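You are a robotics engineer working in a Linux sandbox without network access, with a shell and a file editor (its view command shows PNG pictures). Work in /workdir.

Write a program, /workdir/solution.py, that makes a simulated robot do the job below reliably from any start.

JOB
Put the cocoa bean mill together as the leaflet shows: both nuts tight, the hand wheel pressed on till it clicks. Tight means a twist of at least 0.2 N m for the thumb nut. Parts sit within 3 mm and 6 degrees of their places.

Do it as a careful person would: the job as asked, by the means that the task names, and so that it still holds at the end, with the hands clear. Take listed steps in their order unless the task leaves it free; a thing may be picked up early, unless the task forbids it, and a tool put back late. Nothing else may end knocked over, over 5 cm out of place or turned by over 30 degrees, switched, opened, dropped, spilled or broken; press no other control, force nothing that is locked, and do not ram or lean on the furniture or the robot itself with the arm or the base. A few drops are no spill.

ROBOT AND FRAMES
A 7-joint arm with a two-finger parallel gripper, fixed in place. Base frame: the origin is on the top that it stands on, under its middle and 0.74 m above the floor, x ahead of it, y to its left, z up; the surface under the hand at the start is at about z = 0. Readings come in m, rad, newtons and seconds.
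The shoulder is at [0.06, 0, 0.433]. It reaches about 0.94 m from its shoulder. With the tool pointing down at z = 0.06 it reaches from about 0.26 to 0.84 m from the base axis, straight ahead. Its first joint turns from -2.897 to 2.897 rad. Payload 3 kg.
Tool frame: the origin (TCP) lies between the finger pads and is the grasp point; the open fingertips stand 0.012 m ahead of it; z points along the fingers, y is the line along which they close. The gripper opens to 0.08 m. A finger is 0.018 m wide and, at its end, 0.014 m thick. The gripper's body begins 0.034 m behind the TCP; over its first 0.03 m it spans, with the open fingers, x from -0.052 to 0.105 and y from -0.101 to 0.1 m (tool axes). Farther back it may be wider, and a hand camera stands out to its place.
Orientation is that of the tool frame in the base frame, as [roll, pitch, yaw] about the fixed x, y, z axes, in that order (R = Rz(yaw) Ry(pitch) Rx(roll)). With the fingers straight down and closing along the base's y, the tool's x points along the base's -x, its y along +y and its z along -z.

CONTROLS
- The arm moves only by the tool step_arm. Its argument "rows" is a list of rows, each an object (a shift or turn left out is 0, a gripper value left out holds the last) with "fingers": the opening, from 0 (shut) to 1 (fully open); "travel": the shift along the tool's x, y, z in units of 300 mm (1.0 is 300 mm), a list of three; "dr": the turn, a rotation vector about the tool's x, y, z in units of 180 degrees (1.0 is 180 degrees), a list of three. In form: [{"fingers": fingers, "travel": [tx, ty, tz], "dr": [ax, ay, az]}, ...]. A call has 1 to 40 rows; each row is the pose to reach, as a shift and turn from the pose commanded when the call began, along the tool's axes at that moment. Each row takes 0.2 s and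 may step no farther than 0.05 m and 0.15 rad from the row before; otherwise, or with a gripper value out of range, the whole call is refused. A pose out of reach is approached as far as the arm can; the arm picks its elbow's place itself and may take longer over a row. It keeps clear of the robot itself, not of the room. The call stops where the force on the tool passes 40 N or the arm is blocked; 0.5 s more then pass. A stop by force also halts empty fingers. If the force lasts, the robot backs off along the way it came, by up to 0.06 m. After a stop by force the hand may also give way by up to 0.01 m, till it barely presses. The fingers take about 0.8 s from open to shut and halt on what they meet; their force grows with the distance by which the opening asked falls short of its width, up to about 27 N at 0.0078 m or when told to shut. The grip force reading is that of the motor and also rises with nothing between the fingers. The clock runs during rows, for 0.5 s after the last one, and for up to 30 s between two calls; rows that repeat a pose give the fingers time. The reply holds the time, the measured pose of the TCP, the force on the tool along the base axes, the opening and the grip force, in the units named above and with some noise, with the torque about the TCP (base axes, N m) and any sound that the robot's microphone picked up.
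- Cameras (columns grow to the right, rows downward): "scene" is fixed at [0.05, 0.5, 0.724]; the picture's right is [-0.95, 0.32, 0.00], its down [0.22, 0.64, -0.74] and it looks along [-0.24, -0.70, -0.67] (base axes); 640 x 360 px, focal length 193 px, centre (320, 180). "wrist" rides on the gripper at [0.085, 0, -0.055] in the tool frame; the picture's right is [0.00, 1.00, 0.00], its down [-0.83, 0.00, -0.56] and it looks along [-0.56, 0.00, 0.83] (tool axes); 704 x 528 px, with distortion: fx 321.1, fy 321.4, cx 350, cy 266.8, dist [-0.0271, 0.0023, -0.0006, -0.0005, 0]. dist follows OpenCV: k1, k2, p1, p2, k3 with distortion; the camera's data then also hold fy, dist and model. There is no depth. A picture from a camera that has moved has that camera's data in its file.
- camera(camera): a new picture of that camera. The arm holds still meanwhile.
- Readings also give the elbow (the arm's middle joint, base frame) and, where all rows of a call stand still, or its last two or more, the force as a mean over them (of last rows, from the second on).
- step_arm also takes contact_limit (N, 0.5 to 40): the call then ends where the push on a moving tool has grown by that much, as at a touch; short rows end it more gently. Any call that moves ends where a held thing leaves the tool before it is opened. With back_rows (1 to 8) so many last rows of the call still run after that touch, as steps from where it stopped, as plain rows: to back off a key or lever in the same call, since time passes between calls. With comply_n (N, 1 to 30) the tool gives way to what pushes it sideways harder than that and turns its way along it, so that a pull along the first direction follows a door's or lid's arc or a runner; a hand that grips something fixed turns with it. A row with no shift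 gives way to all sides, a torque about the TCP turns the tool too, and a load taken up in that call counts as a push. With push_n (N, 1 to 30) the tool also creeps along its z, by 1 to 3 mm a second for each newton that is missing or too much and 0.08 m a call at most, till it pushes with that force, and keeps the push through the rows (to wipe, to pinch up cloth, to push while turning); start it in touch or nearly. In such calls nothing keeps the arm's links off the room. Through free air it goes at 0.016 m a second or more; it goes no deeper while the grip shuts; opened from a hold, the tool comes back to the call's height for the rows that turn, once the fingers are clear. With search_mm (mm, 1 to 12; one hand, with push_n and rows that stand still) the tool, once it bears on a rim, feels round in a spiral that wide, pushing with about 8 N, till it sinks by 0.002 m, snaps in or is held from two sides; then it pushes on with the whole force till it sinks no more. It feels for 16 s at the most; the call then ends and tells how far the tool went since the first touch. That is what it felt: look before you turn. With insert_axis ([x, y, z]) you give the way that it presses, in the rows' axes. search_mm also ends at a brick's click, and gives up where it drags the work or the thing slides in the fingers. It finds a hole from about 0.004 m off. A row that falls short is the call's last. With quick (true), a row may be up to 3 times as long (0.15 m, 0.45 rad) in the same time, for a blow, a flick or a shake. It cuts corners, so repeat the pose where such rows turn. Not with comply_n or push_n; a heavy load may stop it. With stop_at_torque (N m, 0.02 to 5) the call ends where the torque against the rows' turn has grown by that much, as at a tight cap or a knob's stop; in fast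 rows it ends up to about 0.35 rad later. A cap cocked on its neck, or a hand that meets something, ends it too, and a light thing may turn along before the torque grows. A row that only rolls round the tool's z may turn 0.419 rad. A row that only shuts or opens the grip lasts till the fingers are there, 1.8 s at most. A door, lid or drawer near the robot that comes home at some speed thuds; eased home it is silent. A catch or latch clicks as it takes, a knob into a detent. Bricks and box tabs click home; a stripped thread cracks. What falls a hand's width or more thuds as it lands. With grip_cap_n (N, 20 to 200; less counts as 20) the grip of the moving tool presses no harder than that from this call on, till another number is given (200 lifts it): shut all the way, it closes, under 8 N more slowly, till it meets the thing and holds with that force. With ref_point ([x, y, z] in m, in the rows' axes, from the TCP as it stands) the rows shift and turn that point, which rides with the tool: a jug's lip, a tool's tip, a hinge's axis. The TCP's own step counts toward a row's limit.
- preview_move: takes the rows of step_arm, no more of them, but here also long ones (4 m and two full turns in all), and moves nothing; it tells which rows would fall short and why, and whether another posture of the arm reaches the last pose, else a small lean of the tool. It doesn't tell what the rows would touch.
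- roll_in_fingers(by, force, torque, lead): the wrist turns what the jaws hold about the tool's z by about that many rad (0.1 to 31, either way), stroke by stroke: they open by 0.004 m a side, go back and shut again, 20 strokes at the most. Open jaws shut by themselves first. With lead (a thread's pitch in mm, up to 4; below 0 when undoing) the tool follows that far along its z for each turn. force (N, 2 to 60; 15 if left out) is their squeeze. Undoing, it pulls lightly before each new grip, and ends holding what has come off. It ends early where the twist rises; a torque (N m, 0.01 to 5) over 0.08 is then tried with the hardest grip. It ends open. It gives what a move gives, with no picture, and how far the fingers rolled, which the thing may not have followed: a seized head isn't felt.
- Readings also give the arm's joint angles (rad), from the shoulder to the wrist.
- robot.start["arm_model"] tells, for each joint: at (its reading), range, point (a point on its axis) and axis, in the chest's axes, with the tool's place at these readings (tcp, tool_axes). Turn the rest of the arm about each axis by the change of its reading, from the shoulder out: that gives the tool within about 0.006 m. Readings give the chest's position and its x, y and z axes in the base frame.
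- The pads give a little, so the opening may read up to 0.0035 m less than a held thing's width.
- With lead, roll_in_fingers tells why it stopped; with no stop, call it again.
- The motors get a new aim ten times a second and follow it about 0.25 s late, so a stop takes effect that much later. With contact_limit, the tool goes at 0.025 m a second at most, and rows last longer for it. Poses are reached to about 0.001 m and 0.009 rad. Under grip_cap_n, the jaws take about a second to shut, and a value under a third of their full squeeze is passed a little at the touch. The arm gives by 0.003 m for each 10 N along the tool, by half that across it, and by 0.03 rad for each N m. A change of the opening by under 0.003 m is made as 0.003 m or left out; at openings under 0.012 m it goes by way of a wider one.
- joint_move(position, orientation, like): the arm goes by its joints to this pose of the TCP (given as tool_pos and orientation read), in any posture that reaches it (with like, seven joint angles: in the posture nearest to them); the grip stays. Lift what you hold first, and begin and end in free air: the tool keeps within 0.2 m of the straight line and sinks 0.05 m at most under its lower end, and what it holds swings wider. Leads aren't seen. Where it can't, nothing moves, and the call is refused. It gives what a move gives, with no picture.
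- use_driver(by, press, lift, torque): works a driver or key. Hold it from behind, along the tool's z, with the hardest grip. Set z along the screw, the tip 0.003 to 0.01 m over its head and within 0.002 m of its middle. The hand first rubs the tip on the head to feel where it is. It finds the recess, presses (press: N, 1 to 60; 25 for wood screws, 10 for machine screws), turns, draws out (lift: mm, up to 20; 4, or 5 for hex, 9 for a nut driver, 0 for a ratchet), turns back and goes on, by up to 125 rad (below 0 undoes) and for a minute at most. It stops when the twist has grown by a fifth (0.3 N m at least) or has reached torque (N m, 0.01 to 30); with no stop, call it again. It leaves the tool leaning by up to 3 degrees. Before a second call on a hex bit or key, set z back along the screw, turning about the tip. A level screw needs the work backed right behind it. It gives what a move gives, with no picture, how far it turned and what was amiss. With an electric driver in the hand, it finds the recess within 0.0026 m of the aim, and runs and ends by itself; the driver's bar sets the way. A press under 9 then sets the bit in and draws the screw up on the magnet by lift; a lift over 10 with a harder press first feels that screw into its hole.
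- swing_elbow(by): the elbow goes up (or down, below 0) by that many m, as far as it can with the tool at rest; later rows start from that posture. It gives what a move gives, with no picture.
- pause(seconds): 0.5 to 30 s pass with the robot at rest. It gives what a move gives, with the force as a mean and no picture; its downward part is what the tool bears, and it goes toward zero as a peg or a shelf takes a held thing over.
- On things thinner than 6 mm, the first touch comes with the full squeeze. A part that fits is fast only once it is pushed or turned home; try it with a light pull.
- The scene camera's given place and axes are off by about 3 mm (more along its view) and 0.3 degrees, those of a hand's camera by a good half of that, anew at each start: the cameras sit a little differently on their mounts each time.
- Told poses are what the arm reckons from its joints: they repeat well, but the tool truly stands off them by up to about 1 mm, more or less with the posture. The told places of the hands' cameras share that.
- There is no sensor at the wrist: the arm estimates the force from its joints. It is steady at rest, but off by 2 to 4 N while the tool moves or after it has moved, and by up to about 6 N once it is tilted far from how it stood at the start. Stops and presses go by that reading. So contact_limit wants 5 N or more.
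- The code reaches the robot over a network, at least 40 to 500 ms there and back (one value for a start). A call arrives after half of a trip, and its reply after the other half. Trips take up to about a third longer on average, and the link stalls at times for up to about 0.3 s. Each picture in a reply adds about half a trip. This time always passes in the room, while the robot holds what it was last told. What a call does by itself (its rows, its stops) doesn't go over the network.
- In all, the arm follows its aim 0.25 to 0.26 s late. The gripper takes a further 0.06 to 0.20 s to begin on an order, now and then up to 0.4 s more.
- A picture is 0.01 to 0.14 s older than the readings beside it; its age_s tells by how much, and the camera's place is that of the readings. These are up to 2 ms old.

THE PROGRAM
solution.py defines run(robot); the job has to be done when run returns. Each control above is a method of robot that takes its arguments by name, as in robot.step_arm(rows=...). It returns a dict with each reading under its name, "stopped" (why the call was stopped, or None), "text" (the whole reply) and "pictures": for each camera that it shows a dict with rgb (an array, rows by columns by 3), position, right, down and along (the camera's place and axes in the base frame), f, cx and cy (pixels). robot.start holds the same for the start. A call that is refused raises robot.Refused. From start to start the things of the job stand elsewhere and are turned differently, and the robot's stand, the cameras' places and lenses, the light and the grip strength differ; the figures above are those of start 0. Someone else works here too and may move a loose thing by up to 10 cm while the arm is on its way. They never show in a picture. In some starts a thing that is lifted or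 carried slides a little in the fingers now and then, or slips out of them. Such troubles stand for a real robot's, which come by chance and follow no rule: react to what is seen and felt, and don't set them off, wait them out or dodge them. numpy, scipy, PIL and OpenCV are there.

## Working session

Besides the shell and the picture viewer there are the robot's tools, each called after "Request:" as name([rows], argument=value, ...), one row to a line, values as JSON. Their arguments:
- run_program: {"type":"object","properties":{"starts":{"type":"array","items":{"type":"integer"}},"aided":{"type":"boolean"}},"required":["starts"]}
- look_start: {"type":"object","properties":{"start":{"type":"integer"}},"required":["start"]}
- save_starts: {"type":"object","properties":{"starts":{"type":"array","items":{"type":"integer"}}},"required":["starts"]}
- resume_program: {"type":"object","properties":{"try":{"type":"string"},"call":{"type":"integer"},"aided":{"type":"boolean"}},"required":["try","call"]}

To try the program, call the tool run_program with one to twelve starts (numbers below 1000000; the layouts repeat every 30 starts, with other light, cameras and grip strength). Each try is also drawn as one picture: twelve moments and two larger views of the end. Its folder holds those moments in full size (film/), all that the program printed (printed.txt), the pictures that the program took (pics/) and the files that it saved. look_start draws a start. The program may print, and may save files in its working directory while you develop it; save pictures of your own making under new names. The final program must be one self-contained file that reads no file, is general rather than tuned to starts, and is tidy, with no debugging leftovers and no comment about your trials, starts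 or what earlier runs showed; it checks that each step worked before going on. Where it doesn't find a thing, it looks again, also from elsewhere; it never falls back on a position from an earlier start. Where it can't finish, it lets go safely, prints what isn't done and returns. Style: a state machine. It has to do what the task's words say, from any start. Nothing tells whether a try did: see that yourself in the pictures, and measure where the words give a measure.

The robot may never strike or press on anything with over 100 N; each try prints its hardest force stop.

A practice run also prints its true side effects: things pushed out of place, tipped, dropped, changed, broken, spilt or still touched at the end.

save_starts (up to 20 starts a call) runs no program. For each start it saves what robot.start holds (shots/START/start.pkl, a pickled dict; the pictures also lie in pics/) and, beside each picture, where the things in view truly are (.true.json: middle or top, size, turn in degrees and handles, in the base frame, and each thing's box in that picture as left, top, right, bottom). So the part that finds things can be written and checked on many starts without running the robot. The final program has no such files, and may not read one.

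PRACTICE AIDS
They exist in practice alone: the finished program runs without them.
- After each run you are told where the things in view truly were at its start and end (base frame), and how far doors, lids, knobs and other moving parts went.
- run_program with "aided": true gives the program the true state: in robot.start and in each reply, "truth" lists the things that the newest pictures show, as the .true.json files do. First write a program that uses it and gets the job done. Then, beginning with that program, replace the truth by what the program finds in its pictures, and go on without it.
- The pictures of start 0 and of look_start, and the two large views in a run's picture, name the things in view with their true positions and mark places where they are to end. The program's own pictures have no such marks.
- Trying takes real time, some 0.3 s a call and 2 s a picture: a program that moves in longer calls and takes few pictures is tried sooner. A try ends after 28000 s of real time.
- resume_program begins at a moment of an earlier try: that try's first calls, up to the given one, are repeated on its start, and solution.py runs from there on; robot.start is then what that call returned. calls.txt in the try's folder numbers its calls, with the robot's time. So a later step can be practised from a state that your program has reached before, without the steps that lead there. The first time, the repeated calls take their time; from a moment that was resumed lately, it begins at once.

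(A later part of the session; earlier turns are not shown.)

```bash
cd /workdir && cat src/m_job.py | head -c 29000
```

```text
# --------------------------------------------------------------------------
# The job, as a state machine: each state does its part and returns the next
# --------------------------------------------------------------------------

class Hunt:
    """The search for a part: points to look at from above, places where it may lie, and those ruled out."""

    def __init__(self, kind, clue, mill):
        grid = apply(mill, list(itertools.product((-0.4, -0.2, 0, 0.2, 0.4), (-0.25, -0.03, 0.17), [0])))
        self.kind, self.leads, self.ruled_out = kind, [], []
        self.vantages = [clue * (1, 1, 0)] + sorted(grid, key=lambda point: np.linalg.norm(point - clue))


class Job:
    MOST_TRIES, MOST_STATES = 14, 900
    SEATED = 0.0025
    SEEN = 0.35
    GAZE = turn(X_AXIS, 0.25)
    SWINGS = [np.eye(4)] + [turn((np.cos(side), np.sin(side), 0), tilt)
                            for tilt in (0.25, 0.5, 0.75) for side in np.arange(12) * np.pi / 6]
    SURVEYS = (((-0.3, -0.04), (0, -0.04), (0.3, -0.04)), ((0.35, 0.12), (0.2, -0.22), (-0.2, -0.22), (-0.3, 0.12)))

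    def __init__(self, robot):
        self.arm, self.room, self.steps = Arm(robot), Room(), leaflet_steps()
        self.chooser = Chooser(self.arm, self.room)
        self.first_view = self.arm.view_of(robot.start)
        self.plan = self.hunt = None
        self.reach = None      # the Reach along which the hand has come down
        self.held = None       # the part's pose in the tool's axes
        self.site = None       # the frame's pose as the arm reckons it in its present posture
        self.felt_home = False
        self.trouble = ''

    def run(self):
        state = self.find_mill
        for _ in range(self.MOST_STATES):
            state = self.advance(state)
            if state is None:
                return
        self.advance(self.failed('it takes too many moves', self.give_up))

    def advance(self, state):
        try:
            return state()
        except Slipped:
            return self.lost
        except self.arm.robot.Refused:
            return self.failed('a move was refused', self.back_off if self.held is None else self.set_aside)

    def failed(self, trouble, state, tries=0):
        """Notes what went wrong, counts it as that many more tries at the present step, and goes on with `state`."""
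        self.trouble = trouble
        self.step.tries += tries
        return state

    @property
    def step(self):
        return self.steps[0]

    @property
    def thing(self):
        return None if self.plan is None else self.plan.thing

    # ---- moving ----

    def planner(self, level=SAFE_LEVEL - 0.025):
        """For ways above a level; unless told otherwise, that is above all that may stand on the table."""
        load = None if self.held is None else self.thing.kind.shape.boxes.moved(self.held)
        obstacles = self.room.obstacles([] if self.held is None else [self.thing], level)
        return Planner(self.arm, gripper(self.arm.width, load), obstacles)

    def draw_back(self):
        """Goes back from a working pose to where the Reach is ready."""
        if self.reach is not None:
            lead = unit(self.reach.ready[:3, 3] - self.reach.work[:3, 3])
            left = (self.reach.ready[:3, 3] - self.arm.pose[:3, 3]) @ lead
            if left > MM:
                self.arm.glide(shift(*(left * lead)) @ self.arm.pose, speed=0.05)

    def retreat(self):
        """Goes back the way it came, or else straight up, till the hand and its load are above all on the table."""
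        arm = self.arm
        if self.reach is not None:
            self.draw_back()
            arm.glide(transform(self.reach.above[:3, 3], arm.pose[:3, :3]), speed=0.12)
            self.reach = None
        missing = SAFE_LEVEL - self.planner().body.lowest(arm.pose[None])[0]
        if missing > 0.01:
            arm.creep(shift(z=missing) @ arm.pose)

    def let_go(self, slack):
        self.thing.pose, self.held = self.arm.pose @ self.held, None
        self.arm.grip(self.plan.width + 2 * slack)

    # ---- looking ----

    def look_at(self, target, distance, side=None):
        """A picture of a point from above, or at a slant from a side (rad) with a free view; or None."""
        outs = np.array(self.SWINGS)[:, :3, 2]
        costs = 3 * np.arccos(outs[:, 2])
        if side is not None:
            costs = 3 * np.arccos(np.clip(outs @ unit((np.cos(side), np.sin(side), 1.6)), -1, 1))
            costs += 6 * self.room.hides(target, target + distance * outs)
        rolls = np.arange(12) * np.pi / 6
        goals = [shift(*target) @ swing @ flat_pose(0, 0, yaw_of(self.room.mill) + roll, distance) @ turn(X_AXIS, np.pi)
                 @ inverse(self.arm.camera @ self.GAZE) for swing in self.SWINGS for roll in rolls]
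        costs = (costs[:, None] + (1.5 if side is None else 0) * np.abs(np.sin(rolls))).ravel()
        return self.arm.steady_look() if self.planner().visit(goals, costs) else None

    def see_mill(self, view):
        """Measures the frame's place anew."""
        others = [(t.kind.shape, t.pose) for t in self.room.fitted + self.room.loose]
        fit = fit_shape(FRAME, self.site, [view], (0.001, 0.001, 0.0006, 0.002, 0.002, 0.003), (5, 3, 2, 1.5), others)
        if fit.score > 0.25:
            self.site = fit.pose

    def see_held(self, view):
        """Measures how the part sits in the fingers; tells whether it was made out."""
        tool, kind = self.arm.pose, self.thing.kind
        pitches = [0] if kind.axis is X_AXIS else span(-0.3, 0.3, 0.03)
        ranges = span(-0.011, 0.011, MM), [0], span(-0.006, 0.01, MM), [0], pitches, [0]
        fit = search_shape(kind.shape, tool @ self.held, view, ranges, (0.002, 0.0005, 0.002, 0.01, 0.012, 0.01),
                           self.room.mill_solids(), tool)
        if fit.score > self.SEEN:
            self.held = inverse(tool) @ kind.nearest_twin(fit.pose, tool @ self.held)
        self.thing.pose = tool @ self.held
        return fit.score > self.SEEN

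    def see_thing(self, view):
        """Brings the place of the thing to be taken up to date; tells whether, for all that shows, it is there."""
        thing = self.thing
        ranges = span(-0.004, 0.004, MM), span(-0.004, 0.004, MM), [0], [0], [0], span(-0.06, 0.06, 0.03)
        fit = search_shape(thing.kind.shape, thing.pose, view, ranges, (0.002, 0.002, 0, 0, 0, 0.03),
                           self.room.solids(thing))
        if fit.score > self.SEEN and fit.samples > 30:
            pose = thing.kind.nearest_twin(fit.pose, thing.pose)
            self.reach.move(pose @ inverse(thing.pose))
            thing.pose = pose
        return fit.score > self.SEEN or fit.samples <= 30

    def see_on_mill(self, view, felt=False):
        """How far out from its seat the part is, or None if it is not on its way in at all.

        Less has to show of a part that was `felt` to go home.
        """
        step, thing, others = self.step, self.thing, self.room.mill_solids()
        self.see_mill(view)
        seat = step.kind.nearest_twin(self.site @ step.seat, thing.pose)
        ranges = [way * span(0, step.entry, MM) if way else [0] for way in step.way]
        ranges += [[0], [0], span(-0.3, 0.3, 0.05) if step.kind in (BLOCKS, BARS) else [0]]
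        spread = np.r_[0.0007 + 0.002 * np.abs(step.way), 0.02, 0.02, 0.03]
        fit = search_shape(step.kind.shape, seat, view, ranges, spread, others,
                           transform(seat[:3, 3], self.site[:3, :3]), favour=0.2 if felt else 0.04)
        if fit.score + colour_match(step.kind.shape, fit.pose, view, others) < (0.7 if felt else 1.0):
            return None
        thing.pose = fit.pose
        return (fit.pose[:3, 3] - seat[:3, 3]) @ self.way

    def is_home(self, out):
        return out is not None and out < self.SEATED and (self.step.kind is not WHEELS or 'snap' in self.arm.heard)

    def see_from_outside(self, felt=False):
        """Tells whether the part is in its seat, by pictures from the side from which it goes in, or the front."""
        step, mill = self.step, self.room.mill
        target = apply(mill @ shift(*(0.05 * step.way)) @ step.seat, step.kind.shape.centre)
        for side in (0.6, -0.6):
            view = self.look_at(target, 0.2, yaw_of(mill) + side - (0 if step.way is X_AXIS else np.pi / 2))
            self.site = mill
            if view is not None and self.is_home(self.see_on_mill(view, felt)):
                return True
        return False

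    # ---- getting to know the table ----

    def find_mill(self):
        """Looks for the frame in the first picture and then all round, and makes sure of it from above."""
        home = shift(z=max(0.0, 0.36 - self.arm.pose[2, 3])) @ self.arm.pose
        for yaw in (None, 0.5, -0.5, 1.0, 0.0, 0.25, -0.25, 0.75, -0.75) if self.step.tries < self.MOST_TRIES else ():
            if yaw is None or self.planner().visit([home @ turn(Z_AXIS, yaw * np.pi)], np.zeros(1)):
                guesses = Finder([self.first_view if yaw is None else self.arm.look()]).upright(MILLS, [], least=0.58)
                if guesses:
                    self.room.mill = guesses[0]
                    view = self.look_at(guesses[0][:3, 3], 0.5)
                    found = [] if view is None else Finder([view]).upright(MILLS, [])
                    if found:
                        self.room.mill, self.first_view = found[0], view
                        return self.find_leaflet
        return self.failed('the frame was not found', self.give_up)

    def find_leaflet(self):
        """The leaflet stands behind the mill, and so tells its front."""
        room = self.room
        for y in (None, 0.15, -0.15):
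            view = self.first_view if y is None else self.look_at(apply(room.mill, (0, y, 0)), 0.55)
            room.leaflet = None if view is None else Finder([view]).leaflet(room.mill)
            if room.leaflet is not None:
                if apply(inverse(room.mill), room.leaflet[:3, 3])[1] < 0:
                    room.mill = room.mill @ turn(Z_AXIS, np.pi)
                return self.calibrate
        return self.failed('the leaflet was not found', self.find_mill, 5)

    def calibrate(self):
        """Learns the camera's place on the hand, and the frame's on the table, from pictures all round the frame."""
        arm, room, views = self.arm, self.room, [self.first_view]
        for yaw in np.radians([45, 135, 225, 315]):
            goals = [room.mill @ turn(Z_AXIS, yaw + aside) @ shift(out, 0, height) @ turn(X_AXIS, np.pi)
                     for aside in (0, -0.4, 0.4) for out, height in ((0.06, 0.16), (0.02, 0.16), (0.04, 0.21))]
            if self.planner().visit(goals, 0.3 * np.arange(len(goals))):
                views.append(arm.steady_look())
        fit = fit_shape(FRAME, room.mill, views, (0.01, 0.01, 0, 0, 0, 0.05), (14, 10, 7, 5, 3, 2, 2, 1.5, 1.5),
                        mount=arm.mount)
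        if len(views) < 3 or fit.score < self.SEEN:
            room.leaflet = None
            return self.failed('the frame could not be measured', self.find_mill, 5)
        room.mill, arm.mount = fit.pose, fit.mount
        return self.survey

    def lacking(self, kind):
        """How many things of a kind are still to be found."""
        return (1 if kind is RESTS else sum(step.kind is kind for step in self.steps)) - len(self.room.of_kind(kind))

    def survey(self):
        """Finds what stands on the table, in pictures from high above."""
        room, kinds = self.room, (RESTS, DRIVE, IDLE, HOPPERS, PANS, WHEELS, BLOCKS, BARS, NUTS)
        for spots in self.SURVEYS:
            if any(map(self.lacking, kinds)):
                finder = Finder(self.look_at(apply(room.mill, (x, y, 0)), 0.48) for x, y in spots)
                room.bare = np.vstack([room.bare, finder.bare_table(room.mill)])
                for kind in filter(self.lacking, kinds):
                    rests = room.of_kind(RESTS) if kind in (DRIVE, IDLE) else []
                    poses = finder.on_rest(kind, rests[0].pose, room.solids()) if rests else []
                    poses = poses or finder.upright(kind, room.solids(), self.lacking(kind))
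                    room.loose += [Thing(kind, pose) for pose in poses]
        return self.choose

    def mislay(self):
        """Forgets the part's place, unless it is in its seat after all. A roller may be on its rest, wherever that is."""
        room, thing = self.room, self.thing
        self.retreat()
        if self.site is not None and self.step.kind is not NUTS and self.see_from_outside():
            return self.next_step
        room.loose.remove(thing)
        self.hunt = Hunt(thing.kind, thing.middle, room.mill)
        if thing.kind in (DRIVE, IDLE):
            room.loose = [t for t in room.loose if t.kind not in (RESTS, DRIVE, IDLE)]
            return self.survey
        return self.search

    def search(self):
        """Looks from one place after another till something shows that may be the part."""
        hunt = self.hunt
        while hunt.vantages and not hunt.leads:
            leads = Finder([self.look_at(hunt.vantages.pop(0), 0.4)]).leads(hunt.kind, self.room.solids())
            hunt.leads = [a for a in leads if all(np.linalg.norm(a - b) > 0.025 for b in hunt.ruled_out)][:2]
        return self.inspect if hunt.leads else self.failed('a %s was not found' % hunt.kind.name, self.choose, 5)

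    def inspect(self):
        """Looks closely from three sides at what may be the part, to tell whether it is and how it lies."""
        hunt = self.hunt
        point = hunt.leads.pop(0)
        first = np.arctan2(point[1], point[0])
        finder = Finder(self.look_at(point, 0.24, first + side) for side in np.radians([-120, 0, 120]))
        pose = finder.identify(hunt.kind, point, self.room.solids())
        if pose is None:
            hunt.ruled_out.append(point)
            return self.search
        self.room.loose.append(Thing(hunt.kind, pose))
        return self.choose

    # ---- taking a part ----

    def choose(self):
        """Plans the next move: the part to its seat, else to a better place, else another out of its way."""
        if not self.steps:
            return self.finish
        step, chooser, self.site = self.step, self.chooser, None
        step.tries += 1
        if step.tries > self.MOST_TRIES:
            return self.give_up
        self.plan = chooser.direct(step) or chooser.detour(step) or chooser.clearing(step)
        if self.plan is not None:
            return self.approach
        things = self.room.of_kind(step.kind)
        self.room.loose = [thing for thing in self.room.loose if thing not in things[:1]]
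        self.hunt = Hunt(step.kind, things[0].middle if things else self.room.mill[:3, 3], self.room.mill)
        return self.failed('the hand cannot get at the part or its seat', self.search, 3) if things else self.search

    def approach(self):
        """Goes above the part and then close to it, looking each time where it is now."""
        arm, take = self.arm, self.plan.take
        arm.grip(self.plan.opening)
        if not self.planner().travel(take.above_posture):
            return self.failed('there is no way to the part', self.back_off)
        self.reach = take
        if not self.see_thing(arm.steady_look()):
            return self.failed('the part is not where it was', self.mislay)
        if not arm.creep(take.ready):
            return self.failed('the hand met something', self.back_off)
        if not self.see_thing(arm.steady_look()):
            return self.failed('the part is not where it was', self.mislay)
        return self.pick

    def back_off(self):
        """Gives up a grasp, and looks at the part afresh."""
        if self.thing not in self.room.loose:
            self.retreat()
            return self.choose
        self.chooser.spoilt.append(self.plan.take.work)
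        return self.mislay

    def pick(self):
        arm, plan, work = self.arm, self.plan, self.plan.take.work
        arm.creep(blend(work, plan.take.ready, 0.65), work, speed=arm.GENTLE, limit=8)
        if gap(arm.pose, work)[0] > 0.0025:
            return self.failed('the fingers met something', self.back_off)
        if not arm.take_hold(plan.width):
            arm.grip(plan.opening)
            return self.failed('the fingers missed the part', self.back_off)
        self.held = inverse(arm.pose) @ work @ plan.held
        self.held[1, 3] = plan.held[1, 3]
        return self.carry

    def carry(self):
        """Brings the part to where it is to be put: close over the table if there is such a way, else high up."""
        put = self.plan.put
        self.draw_back()
        planner = self.planner(level=0.0)
        goal = planner.raised(put.ready_posture, 0.025)
        if not any(planner.ways(goal, detours=0)):
            self.retreat()
            planner, goal = self.planner(), put.above_posture
        self.reach = None
        if planner.travel(goal):
            self.reach = put
            if self.arm.creep(put.ready):
                self.site = self.room.mill if self.plan.to_mill else None
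                return getattr(self, self.step.aiming) if self.plan.to_mill else self.set_down
        self.chooser.spoilt.append(put.work)
        return self.failed('the way is blocked', self.set_aside)

    def lost(self):
        """The part has left the fingers; at the mill, it may have fallen toward its seat."""
        self.felt_home = False
        self.let_go(RELEASE_SLACK)
        at_mill = self.site is not None and self.step.kind is not PANS
        return self.failed('the part slipped from the fingers', self.check if at_mill else self.mislay)

    def set_aside(self):
        """Finds a place for a part that can't go where it was meant to: a free one, else its old one, else here."""
        plan, self.site = self.plan, None
        self.retreat()
        if plan.put is plan.take:
            return self.set_down
        plan.put = (self.chooser.parking(plan.thing, self.held, plan.width) if plan.to_mill else None) or plan.take
        plan.to_mill = False
        return self.carry

    def set_down(self):
        """Lowers the part till it or the hand is at the table. Unless it then lies as it is held, it is looked at."""
        arm, thing = self.arm, self.thing
        seen = self.see_held(arm.steady_look())
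        goal = arm.pose if self.reach is None else self.reach.work
        room = min(apply(goal @ self.held, thing.kind.tips)[:, 2].min() + MM,
                   gripper(self.plan.width + 2 * PARKING_SLACK).lowest(goal[None])[0] - MM)
        arm.creep(shift(z=-room) @ goal, speed=arm.GENTLE, limit=6)
        self.let_go(PARKING_SLACK)
        self.retreat()
        drop, fall = gap(thing.pose, thing.kind.at_rest(thing.pose))
        thing.pose = thing.kind.at_rest(thing.pose)
        return self.choose if seen and drop < 0.008 and fall < 0.3 else self.mislay

    # ---- putting it on the mill ----

    @property
    def way(self):
        return self.site[:3, :3] @ self.step.way

    def aim(self, out):
        """The tool's pose that has the part that far out from its seat."""
        seat = self.step.kind.nearest_twin(self.site @ self.step.aim, self.arm.pose @ self.held)
        return shift(*(out * self.way)) @ seat @ inverse(self.held)

    def depth_left(self):
        return ((self.arm.pose @ self.held)[:3, 3] - (self.site @ self.step.seat)[:3, 3]) @ self.way

    def line_up(self):
        """Closes in on the mill in two stages, each with a picture that shows both the part and the frame."""
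        self.arm.heard = ''
        for out in (0.012, 0.003):
            self.arm.creep(self.aim(self.step.entry + out))
            view = self.arm.steady_look()
            if not self.see_held(view):
                return self.failed('the part is not made out in the fingers', self.set_aside)
            self.see_mill(view)
        return self.insert

    def level(self):
        """The fingers hide the pan from the camera. So it is set down before the mill and taken anew, as planned."""
        arm, plan = self.arm, self.plan
        self.held = plan.held
        ready = self.aim(self.step.entry + 0.012)
        down = shift(z=-self.step.aim[2, 3]) @ ready
        arm.creep(ready, down, speed=arm.GENTLE, limit=6)
        arm.grip(plan.width + 2 * RELEASE_SLACK)
        arm.creep(down, speed=arm.GENTLE)
        if not arm.take_hold(plan.width):
            return self.lost
        arm.creep(ready, speed=arm.GENTLE)
        return self.insert

    def insert(self):
        arm, step = self.arm, self.step
        arm.creep(self.aim(step.entry + MM), self.aim(step.short - 0.0015), speed=arm.GENTLE)
        if self.depth_left() > step.short + self.SEATED and step.way is Z_AXIS:
            arm.press(-self.way, 10, 3)
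        if self.depth_left() > step.short + step.slack:
            return self.failed('the part does not go in', self.back_out)
        return getattr(self, step.securing)

    def back_out(self):
        self.draw_back()
        self.plan.setbacks += 1
        return getattr(self, self.step.aiming) if self.plan.setbacks < 3 else self.set_aside

    def release(self):
        self.felt_home = self.depth_left() < self.SEATED
        self.let_go(RELEASE_SLACK)
        return self.check

    def check(self):
        """Looks whether the part, now free of the fingers, sits in its place."""
        out = self.see_on_mill(self.arm.steady_look(), self.felt_home)
        if out is None:
            return self.failed('the part is not on the mill', self.mislay)
        return self.next_step if self.is_home(out) else self.failed('the part does not sit right', self.grip_anew)

    def grip_anew(self):
        """Takes hold again of a part that is only part of the way in."""
        arm, plan = self.arm, self.plan
        pose = plan.thing.kind.nearest_twin(plan.thing.pose, arm.pose @ plan.held)
        arm.creep(pose @ inverse(plan.held), speed=arm.GENTLE, limit=8)
        self.held = plan.held
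        if arm.take_hold(plan.width):
            return self.back_out
        self.let_go(RELEASE_SLACK)
        return self.failed('the fingers missed the part', self.mislay)

    def tighten(self):
        """Centres the hand on the stud and runs the nut down. One that binds too high is undone a little first."""
        arm, plan = self.arm, self.plan
        self.let_go(PARKING_SLACK)
        self.held = plan.held
        arm.creep(self.aim(self.step.short), speed=arm.GENTLE)
        if not arm.take_hold(plan.width):
            return self.lost
        for _ in range(9):
            if arm.screw(31, THREAD_PITCH, NUT_TORQUE):
                if self.is_home(self.see_on_mill(arm.steady_look(), self.depth_left() < self.SEATED)):
                    return self.next_step
                arm.screw(-12, THREAD_PITCH, 2 * NUT_TORQUE)
            if self.depth_left() < -MM:
                arm.creep(self.aim(0.003))
        self.let_go(PARKING_SLACK)
        return self.failed('the nut does not come tight', self.give_up)

    def press_on(self):
        if 'snap' not in self.arm.heard:
            self.arm.press(-self.way, 30, 3)
        return self.release if 'snap' in self.arm.heard else self.failed('the wheel does not click', self.back_out)

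    def leave_halfway(self):
        self.let_go(RELEASE_SLACK)
        self.retreat()
        return self.push_home

    def push_home(self):
        """The hand has no room to take the pan all the way in, so the shut fingers push it."""
        arm = self.arm
        arm.grip(0.0)
        for limit in (8, 12, 16):
            push = self.chooser.pushing(self.step, self.thing)
            if push is not None and self.planner().travel(push.above_posture):
                self.reach = push
                if arm.creep(push.ready):
                    arm.creep(push.work, speed=arm.GENTLE, limit=limit)
                left = gap(arm.pose, push.work)[0]
                self.retreat()
                if left < self.SEATED:
                    return self.next_step if self.see_from_outside(felt=True) else self.mislay
        return self.failed('the pan does not go home', self.give_up)

    def next_step(self):
        step, thing, self.held = self.steps.pop(0), self.thing, None
        thing.pose = step.kind.nearest_twin(self.room.mill @ step.seat, thing.pose)
        self.room.loose.remove(thing)
        self.room.fitted.append(thing)
        self.chooser.spoilt.clear()
        self.retreat()
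        return self.choose

    # ---- the end ----

    def finish(self):
        print('The mill is put together.')

    def give_up(self):
        print('Not done: %s (%s).' % (', '.join(step.name for step in self.steps), self.trouble))
        if self.held is not None:
            self.set_down()
        self.retreat()


def run(robot):
    Job(robot).run()
```

```bash
cd /workdir && cat src/a_base.py src/b_shape.py src/c_view.py
```

```text
import copy
import functools
import itertools

import cv2
import numpy as np
from scipy.ndimage import maximum_filter1d
from scipy.spatial import ConvexHull
from scipy.spatial.transform import Rotation

MM = 0.001
X_AXIS, Y_AXIS, Z_AXIS = np.eye(3)


# --------------------------------------------------------------------------
# Rigid transforms
# --------------------------------------------------------------------------

def unit(v):
    v = np.asarray(v, float)
    return v / (np.linalg.norm(v, axis=-1, keepdims=True) + 1e-12)


def wrap(angle, period=2 * np.pi):
    return (angle + period / 2) % period - period / 2


def rotation(rotvec):
    return cv2.Rodrigues(np.asarray(rotvec, float))[0]


def rotvec_of(matrix):
    return Rotation.from_matrix(matrix[:3, :3]).as_rotvec()


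def transform(position=(0, 0, 0), rot=None):
    pose = np.eye(4)
    pose[:3, 3] = position
    if rot is not None:
        pose[:3, :3] = rot
    return pose


def shift(x=0.0, y=0.0, z=0.0):
    return transform((x, y, z))


def turn(axis, angle):
    return transform(rot=rotation(np.asarray(axis, float) * angle))


def righting(up):
    """The least turn that makes a direction point up."""
    axis = np.cross(up, Z_AXIS)
    return turn(unit(axis) if np.linalg.norm(axis) > 1e-6 else X_AXIS, np.arccos(np.clip(up[2], -1, 1)))


def flat_pose(x, y, yaw, z=0.0):
    return shift(x, y, z) @ turn(Z_AXIS, yaw)


def twist(six):
    """The transform of a shift (first three) and a rotation vector (last three)."""
    return transform(six[:3], rotation(six[3:6]))


def inverse(pose):
    return transform(-pose[:3, :3].T @ pose[:3, 3], pose[:3, :3].T)


def apply(pose, points):
    return np.asarray(points, float) @ pose[:3, :3].T + pose[:3, 3]


def displaced(poses, shifts):
    """Many poses, each moved by its own shift."""
    moves = np.zeros(np.shape(shifts)[:-1] + (4, 4))
    moves[..., :3, 3] = shifts
    return poses + moves


def yaw_of(pose):
    return np.arctan2(pose[1, 0], pose[0, 0])


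def place_of(pose):
    return pose[0, 3], pose[1, 3], yaw_of(pose)


def gap(a, b):
    """Distance and angle between two poses."""
    return np.linalg.norm(a[:3, 3] - b[:3, 3]), np.linalg.norm(rotvec_of(inverse(a) @ b))


def blend(a, b, share):
    rot = a[:3, :3] @ rotation(rotvec_of(inverse(a) @ b) * share)
    return transform(a[:3, 3] + share * (b[:3, 3] - a[:3, 3]), rot)


# --------------------------------------------------------------------------
# Shapes: unions of convex solids, with lines drawn on them
# --------------------------------------------------------------------------

WOOD, STEEL, BLACK, BRASS, RED, GREEN = range(6)


def box(x0, x1, y0, y1, z0, z1):
    return np.array(list(itertools.product((x0, x1), (y0, y1), (z0, z1))), float)


def ring(radius, z, x=0.0, y=0.0, sides=32):
    a = np.arange(sides) * 2 * np.pi / sides
    return np.c_[x + radius * np.cos(a), y + radius * np.sin(a), np.full(sides, z)]


def rod(radius, z0, z1, x=0.0, y=0.0, sides=32):
    return np.vstack([ring(radius, z0, x, y, sides), ring(radius, z1, x, y, sides)])


def oblong(half_x, half_y, z):
    return np.array([[-half_x, -half_y, z], [half_x, -half_y, z], [half_x, half_y, z], [-half_x, half_y, z]], float)


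def mirrored(solids, axis):
    flip = np.ones(3)
    flip[axis] = -1
    return solids + [s * flip for s in solids]


class Boxes:
    """Boxes in any attitude, for telling how near things come to each other."""

    FAR = 0.04

    def __init__(self, poses, halves):
        self.poses, self.halves = poses, halves

    @staticmethod
    def around(solids):
        low, high = (np.array([end(s, axis=0) for s in solids]) * MM for end in (np.min, np.max))
        return Boxes(np.array([shift(*middle) for middle in (low + high) / 2]), (high - low) / 2)

    @staticmethod
    def joined(many):
        return Boxes(np.concatenate([b.poses for b in many]), np.concatenate([b.halves for b in many]))

    def moved(self, pose):
        return Boxes(pose @ self.poses, self.halves)

    def lowest(self, poses):
        """The height of the lowest corner at each of the poses."""
        placed = np.asarray(poses)[:, None] @ self.poses
        return np.min(placed[..., 2, 3] - np.sum(np.abs(placed[..., 2, :3]) * self.halves, 2), 1)

    def distances(self, points):
        """From each point to each box: (points, boxes)."""
        rot = self.poses[:, :3, :3]
        local = np.tensordot(points, rot, (1, 1)) - np.einsum('ba,bak->bk', self.poses[:, :3, 3], rot)
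        return np.linalg.norm(np.maximum(np.abs(local) - self.halves, 0), axis=2)

    def clearance(self, body, poses):
        """The least gap to these boxes of a body of boxes, at each of its poses; FAR at the most."""
        if len(poses) > 500:
            return np.concatenate([self.clearance(body, half) for half in np.array_split(poses, 2)])
        placed = (np.asarray(poses)[:, None] @ body.poses).reshape(-1, 4, 4)
        halves = np.tile(body.halves, (len(poses), 1))
        i, j = np.nonzero(self.distances(placed[:, :3, 3]) < np.linalg.norm(halves, axis=1)[:, None] + self.FAR)
        ours, theirs = self.poses[j, :3, :3].transpose(0, 2, 1), placed[i, :3, :3].transpose(0, 2, 1)
        crossed = np.cross(ours[:, :, None], theirs[:, None] + 1e-6 * np.array([1, 2, 3])).reshape(-1, 9, 3)
        axes = unit(np.concatenate([ours, theirs, crossed], 1))
        apart = np.abs(axes @ (placed[i, :3, 3] - self.poses[j, :3, 3])[..., None])
        apart -= np.abs(axes @ ours.transpose(0, 2, 1)) @ self.halves[j, :, None]
        apart -= np.abs(axes @ theirs.transpose(0, 2, 1)) @ halves[i, :, None]
        least = np.full(len(poses), self.FAR)
        np.minimum.at(least, i // len(body.halves), apart.max(1)[:, 0])
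        return least


class Shape:
    """Convex solids by their colour, and closed lines on their faces, all given by corner points in mm.

    The first `rough` solids stand for the thing only roughly, and their edges count for little.
    """

    def __init__(self, coloured, lines=(), rough=0):
        solids = [solid for group in coloured.values() for solid in group]
        self.colours = np.array([colour for colour, group in coloured.items() for _ in group])
        self.pieces = [solid * MM for solid in solids]
        self.corners = np.vstack(list(solids) + list(lines)) * MM
        self.trust = np.where(np.arange(len(self.corners)) < sum(map(len, solids[:rough])), 0.1, 1.0)
        planes, self.first_plane, edges, volumes, base = [], [], [], [], 0
        for solid in solids:
            self.first_plane.append(len(planes))
            hull = ConvexHull(solid * MM)
            volumes.append(hull.volume)
            keys = [tuple(np.round(e, 5) + 0.0) for e in hull.equations]
            planes += [hull.equations[keys.index(k)] for k in dict.fromkeys(keys)]
            for i, neighbours in enumerate(hull.neighbors):
                for j in neighbours:
                    if i < j and hull.equations[i, :3] @ hull.equations[j, :3] < 0.9999:
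                        a, b = set(hull.simplices[i]) & set(hull.simplices[j])
                        edges.append((base + a, base + b, *hull.equations[i, :3], *hull.equations[j, :3], 0))
            base += len(solid)
        for line in lines:
            edges += [(base + i, base + (i + 1) % len(line), 0, 0, 1, 0, 0, 1, 1) for i in range(len(line))]
            base += len(line)
        edges = np.array(edges, float)
        self.planes = np.array(planes)
        self.ends = edges[:, :2].astype(int)
        self.faces = edges[:, 2:8].reshape(-1, 2, 3)
        self.drawn = edges[:, 8] > 0
        self.sharp = np.sum(self.faces[:, 0] * self.faces[:, 1], 1) < 0.92
        self.low, self.high = self.corners.min(0), self.corners.max(0)
        self.centre = np.average([piece.mean(0) for piece in self.pieces], axis=0, weights=volumes)
        self.radius = np.linalg.norm(self.corners - self.centre, axis=1).max()
        self.boxes = Boxes.around(solids)

    def cast(self, eye, rays):
        """How many ray lengths from the eye each ray first meets the shape, with the normal and colour there."""
        slope = rays @ self.planes[:, :3].T
        slope[np.abs(slope) < 1e-12] = 1e-12
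        t = -(self.planes[:, :3] @ eye + self.planes[:, 3]) / slope
        entering = np.where(slope < 0, t, -np.inf)
        enter = np.maximum.reduceat(entering, self.first_plane, axis=1)
        leave = np.minimum.reduceat(np.where(slope > 0, t, np.inf), self.first_plane, axis=1)
        depth = np.where((enter < leave) & (enter > 0), enter, np.inf).min(1)
        face = np.argmax(entering == depth[:, None], axis=1)
        solid = np.searchsorted(self.first_plane, face, side='right') - 1
        return depth, self.planes[face, :3] * np.isfinite(depth)[:, None], self.colours[solid]

    def edge_samples(self, eye, spacing):
        """Samples (corner, corner, share between) of the edges that can be seen from the eye."""
        a, b = self.corners[self.ends[:, 0]], self.corners[self.ends[:, 1]]
        facing = np.einsum('efk,ek->ef', self.faces, eye - a) > 0
        shown = self.drawn | (facing[:, 0] != facing[:, 1]) | (self.sharp & facing[:, 0])
        ends = self.ends[shown]
        counts = np.maximum(1, np.round(np.linalg.norm(b - a, axis=1)[shown] / spacing)).astype(int)
        edge = np.repeat(np.arange(len(ends)), counts)
        share = (np.arange(len(edge)) - np.repeat(np.cumsum(counts) - counts, counts) + 0.5) / counts[edge]
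        a, b = self.corners[ends[edge, 0]], self.corners[ends[edge, 1]]
        rays = a + share[:, None] * (b - a) - eye
        aside = unit(np.cross(rays, b - a)) * 0.15 * MM
        near, near_face, _ = self.cast(eye, rays + aside)
        far, far_face, _ = self.cast(eye, rays - aside)
        slack = 1.5 * MM / np.linalg.norm(rays, axis=1)
        near, far = np.minimum(near, 9.0), np.minimum(far, 9.0)
        crease = (np.sum(near_face * far_face, 1) < 0.92) | (np.abs(near - far) > 2 * slack)
        keep = (np.maximum(near, far) > 1 - slack) & (crease | self.drawn[shown][edge])
        outline = np.maximum(near, far) == 9.0
        return ends[edge[keep]], share[keep], outline[keep]


# --------------------------------------------------------------------------
# Pictures, and fitting shapes to their edges
# --------------------------------------------------------------------------

class View:
    """A picture with its camera's data. `mount` corrects the camera's told place."""

    def __init__(self, picture, mount=None):
        self.rgb = np.ascontiguousarray(picture['rgb'])
        self.height, self.width = self.rgb.shape[:2]
        u, _, vt = np.linalg.svd(np.c_[picture['right'], picture['down'], picture['along']])
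        self.told = transform(picture['position'], u @ vt)
        self.focal = np.array([picture['f'], picture.get('fy', picture['f'])])
        self.centre = np.array([picture['cx'], picture['cy']]) - 0.5
        self.dist = np.array(picture.get('dist', np.zeros(5)), float)
        self.tone = cv2.GaussianBlur(self.rgb.astype(np.float32), (0, 0), 0.6)
        self.tone *= 128 / np.percentile(self.tone.max(2), 60)
        self.free = np.ones((self.height, self.width), bool)
        self.remount(np.zeros(6) if mount is None else mount)

    def remount(self, mount):
        self.pose = self.told @ twist(mount)
        self.eye = self.pose[:3, 3]

    def hide(self, pieces):
        """Masks out convex pieces, each given by its corners."""
        mask = self.free.astype(np.uint8)
        for piece in pieces:
            cv2.fillConvexPoly(mask, cv2.convexHull(np.round(self.project(piece)).astype(np.int32)), 0)
        self.free = cv2.erode(mask, np.ones((5, 5))) > 0

    def project_local(self, points):
        x, y = (points[..., i] / np.maximum(points[..., 2], 1e-3) for i in (0, 1))
        k1, k2, p1, p2, k3 = self.dist
        r = np.minimum(x * x + y * y, 4.0)
        gain = 1 + r * (k1 + r * (k2 + r * k3))
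        x, y = x * gain + 2 * p1 * x * y + p2 * (r + 2 * x * x), y * gain + 2 * p2 * x * y + p1 * (r + 2 * y * y)
        return np.stack([x, y], -1) * self.focal + self.centre

    def project(self, points):
        return self.project_local(apply(inverse(self.pose), points))

    def rays(self, pixels):
        matrix = np.array([[self.focal[0], 0, self.centre[0]], [0, self.focal[1], self.centre[1]], [0, 0, 1]])
        flat = cv2.undistortPoints(np.asarray(pixels, float).reshape(-1, 1, 2), matrix, self.dist)[:, 0]
        return np.c_[flat, np.ones(len(flat))] @ self.pose[:3, :3].T

    def on_level(self, pixels, z):
        rays = self.rays(pixels)
        return self.eye + rays * ((z - self.eye[2]) / np.minimum(rays[:, 2], -1e-3))[:, None]

    def shows(self, pixels, margin=3):
        u, v = pixels[..., 0], pixels[..., 1]
        inside = (u > margin) & (u < self.width - 1 - margin) & (v > margin) & (v < self.height - 1 - margin)
        return inside & self.free[np.clip(v, 0, self.height - 1).astype(int), np.clip(u, 0, self.width - 1).astype(int)]

    def sample(self, pixels, image=None):
        image = self.tone if image is None else image
        grid = pixels.reshape(len(pixels), -1, 2).astype(np.float32)
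        values = cv2.remap(image, grid[..., 0], grid[..., 1], cv2.INTER_LINEAR, borderMode=cv2.BORDER_REPLICATE)
        return values.reshape(pixels.shape[:-1] + image.shape[2:])


class Edges:
    """The edges that a shape at a pose should show in a view, less those hidden by other things."""

    def __init__(self, shape, pose, view, others=(), step=3.0):
        self.view = view
        eye = apply(inverse(pose), view.eye)
        spacing = step * np.linalg.norm(eye - (shape.low + shape.high) / 2) / view.focal[0]
        ends, share, outline = shape.edge_samples(eye, spacing)
        a, b = shape.corners[ends[:, 0]], shape.corners[ends[:, 1]]
        points = a + share[:, None] * (b - a)
        placed = apply(pose, points)
        keep = view.shows(view.project(placed)) & ((placed - view.eye) @ view.pose[:3, 2] > 0.02)
        for other, other_pose in others:
            if keep.any():
                back = inverse(other_pose)
                other_eye = apply(back, view.eye)
                rays = apply(back, placed[keep]) - other_eye
                keep[keep] = other.cast(other_eye, rays)[0] > 1 - MM / np.linalg.norm(rays, axis=1)
        self.ends, self.share, self.outline = ends[keep], share[keep], outline[keep]
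        self.points, self.tangents, self.trust = points[keep], unit(b - a)[keep], shape.trust[ends[keep, 0]]

    def place(self, pose):
        placed = apply(pose, self.points)
        self.pixels = self.view.project(placed)
        self.along = unit(self.view.project(placed + self.tangents @ pose[:3, :3].T * 1e-4) - self.pixels)
        self.across = self.along[:, ::-1] * (1, -1)

    def measure(self, pose, reach):
        """Finds the picture's edge within `reach` pixels across each sample; gives its offset and strength."""
        self.place(pose)
        offsets = np.arange(-reach - 1.0, reach + 1.01, 0.5)
        grid = (self.pixels[:, None, None] + offsets[None, :, None, None] * self.across[:, None, None]
                + np.array([-1.0, 0.0, 1.0])[None, None, :, None] * self.along[:, None, None])
        profile = self.view.sample(grid).mean(2)
        slope = np.linalg.norm(profile[:, 2:] - profile[:, :-2], axis=2)
        left, mid, right = slope[:, :-2], slope[:, 1:-1], slope[:, 2:]
        offsets = offsets[2:-2]
        worth = np.sqrt(mid) * ((mid >= left) & (mid > right)) * np.exp(-0.5 * (offsets / (0.7 * reach)) ** 2)
        at = np.arange(len(mid)), worth.argmax(1)
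        fine = 0.25 * (left[at] - right[at]) / np.minimum(left[at] - 2 * mid[at] + right[at], -1e-6)
        self.offset = offsets[at[1]] + np.clip(fine, -0.25, 0.25)
        self.strength = np.where(worth[at] > 0, np.clip((mid[at] - 2.0) / 10.0, 0, 1), 0)
        self.found = self.pixels + self.offset[:, None] * self.across

    def contrast(self, poses):
        """How much the picture changes across the samples, from 0 to 1, at each of many poses."""
        placed = self.points @ poses[:, :3, :3].transpose(0, 2, 1) + poses[:, None, :3, 3]
        pixels = self.view.project(placed)
        change = self.view.sample(pixels + 1.5 * self.across) - self.view.sample(pixels - 1.5 * self.across)
        return np.minimum(np.linalg.norm(change, axis=2) / 25, 1) @ self.trust / self.trust.sum()

    def misses(self, camera_from_shape):
        pixels = self.view.project_local(apply(camera_from_shape, self.points))
        return np.sum((pixels - self.found) * self.across, 1)


class Fit:
    """A shape's pose as fitted to pictures, and the share of its edge samples that the pictures bear out."""

    def __init__(self, pose, score, samples, mount=None):
        self.pose, self.score, self.samples, self.mount = pose, score, samples, mount

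    def evidence(self):
        """How many more samples the pictures bear out than they would by chance."""
        return self.samples * (self.score - 0.35)


FLAT = (0.02, 0.02, 0, 0, 0, 0.3)
MOUNT_SPREAD = np.array([1.5 * MM] * 3 + [0.003] * 3)


def fit_shape(shape, pose, views, spread=FLAT, reaches=(5, 3, 2, 1.5), others=(), axes=None, mount=None):
    """Moves a shape onto its edges in the views.

    `spread` tells how far the pose may be off along and about the `axes` (0 holds that axis); these are the
    base's at the shape's origin unless given. Given a `mount`, the camera's place on the hand is fitted as well.
    """
    axes = shift(*pose[:3, 3]) if axes is None else axes
    local = inverse(axes) @ pose
    spread = np.r_[spread, np.zeros(6) if mount is None else MOUNT_SPREAD]
    free = np.flatnonzero(spread)
    state = np.r_[np.zeros(6), np.zeros(6) if mount is None else mount]

    def misses(x):
        cameras = [e.view.pose if mount is None else e.view.told @ twist(x[6:]) for e in edges]
        return np.concatenate([e.misses(inverse(c) @ axes @ twist(x) @ local) for e, c in zip(edges, cameras)])

    for reach in reaches:
        edges = [e for e in (Edges(shape, pose, view, others) for view in views) if len(e.points) > 5]
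        if not edges:
            return Fit(pose, 0.0, 0, mount)
        for e in edges:
            e.measure(pose, reach)
        strength = np.concatenate([e.strength * np.where(e.outline | (reach < 5), 1.0, 0.15) for e in edges])
        trust = np.concatenate([e.trust for e in edges])
        miss = misses(state)
        jac = np.stack([(misses(state + 1e-5 * np.eye(12)[i]) - miss) / 1e-5 for i in free], 1)
        step, prior = np.zeros(len(free)), 2.0 / spread[free] ** 2
        for scale in (1.0, 0.6, 0.4, 0.3, 0.3, 0.3):
            weight = trust * strength / (1 + ((miss + jac @ step) / (scale * reach + 0.15)) ** 2) ** 2
            step = -np.linalg.solve(jac.T @ (jac * weight[:, None]) + np.diag(prior),
                                    jac.T @ (weight * miss) + prior * state[free])
        state[free] += step
        pose = axes @ twist(state) @ local
        if mount is not None:
            for view in views:
                view.remount(state[6:])
    score = np.average(strength * (np.abs(miss + jac @ step) < 0.5 * reaches[-1]), weights=trust)
    return Fit(pose, score, len(miss), None if mount is None else state[6:])


def search_shape(shape, pose, view, ranges, spread, others=(), axes=None, favour=0.04):
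    """Like fit_shape, but it also tries a grid of shifts and turns, given as six lists of values.

    One of those has to score better than the given pose by `favour`.
    """
    axes = shift(*pose[:3, 3]) if axes is None else axes
    grid = np.array(list(itertools.product(*ranges)), float)
    moves = np.tile(np.eye(4), (len(grid), 1, 1))
    moves[:, :3, :3], moves[:, :3, 3] = Rotation.from_rotvec(grid[:, 3:]).as_matrix(), grid[:, :3]
    poses, seeds = axes @ moves @ inverse(axes) @ pose, [pose]
    edges = Edges(shape, pose, view, others, step=6.0)
    if len(edges.points) > 5:
        edges.place(pose)
        contrast = np.concatenate([edges.contrast(batch) for batch in np.array_split(poses, len(poses) // 3000 + 1)])
        pitch = np.array([np.ptp(values) / max(len(values) - 1, 1) + 1e-9 for values in ranges])
        for _ in range(5):
            seeds.append(poses[contrast.argmax()])
            contrast[np.all(np.abs(grid - grid[contrast.argmax()]) < 1.5 * pitch, axis=1)] = 0
    fits = [fit_shape(shape, seed, [view], spread, (3, 2.5, 2, 1.5), others, axes) for seed in seeds]
    return max(fits, key=lambda fit: fit.score + favour * (fit is fits[0]))


def span(low, high, step):
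    return np.arange(low, high + step / 2, step)
```

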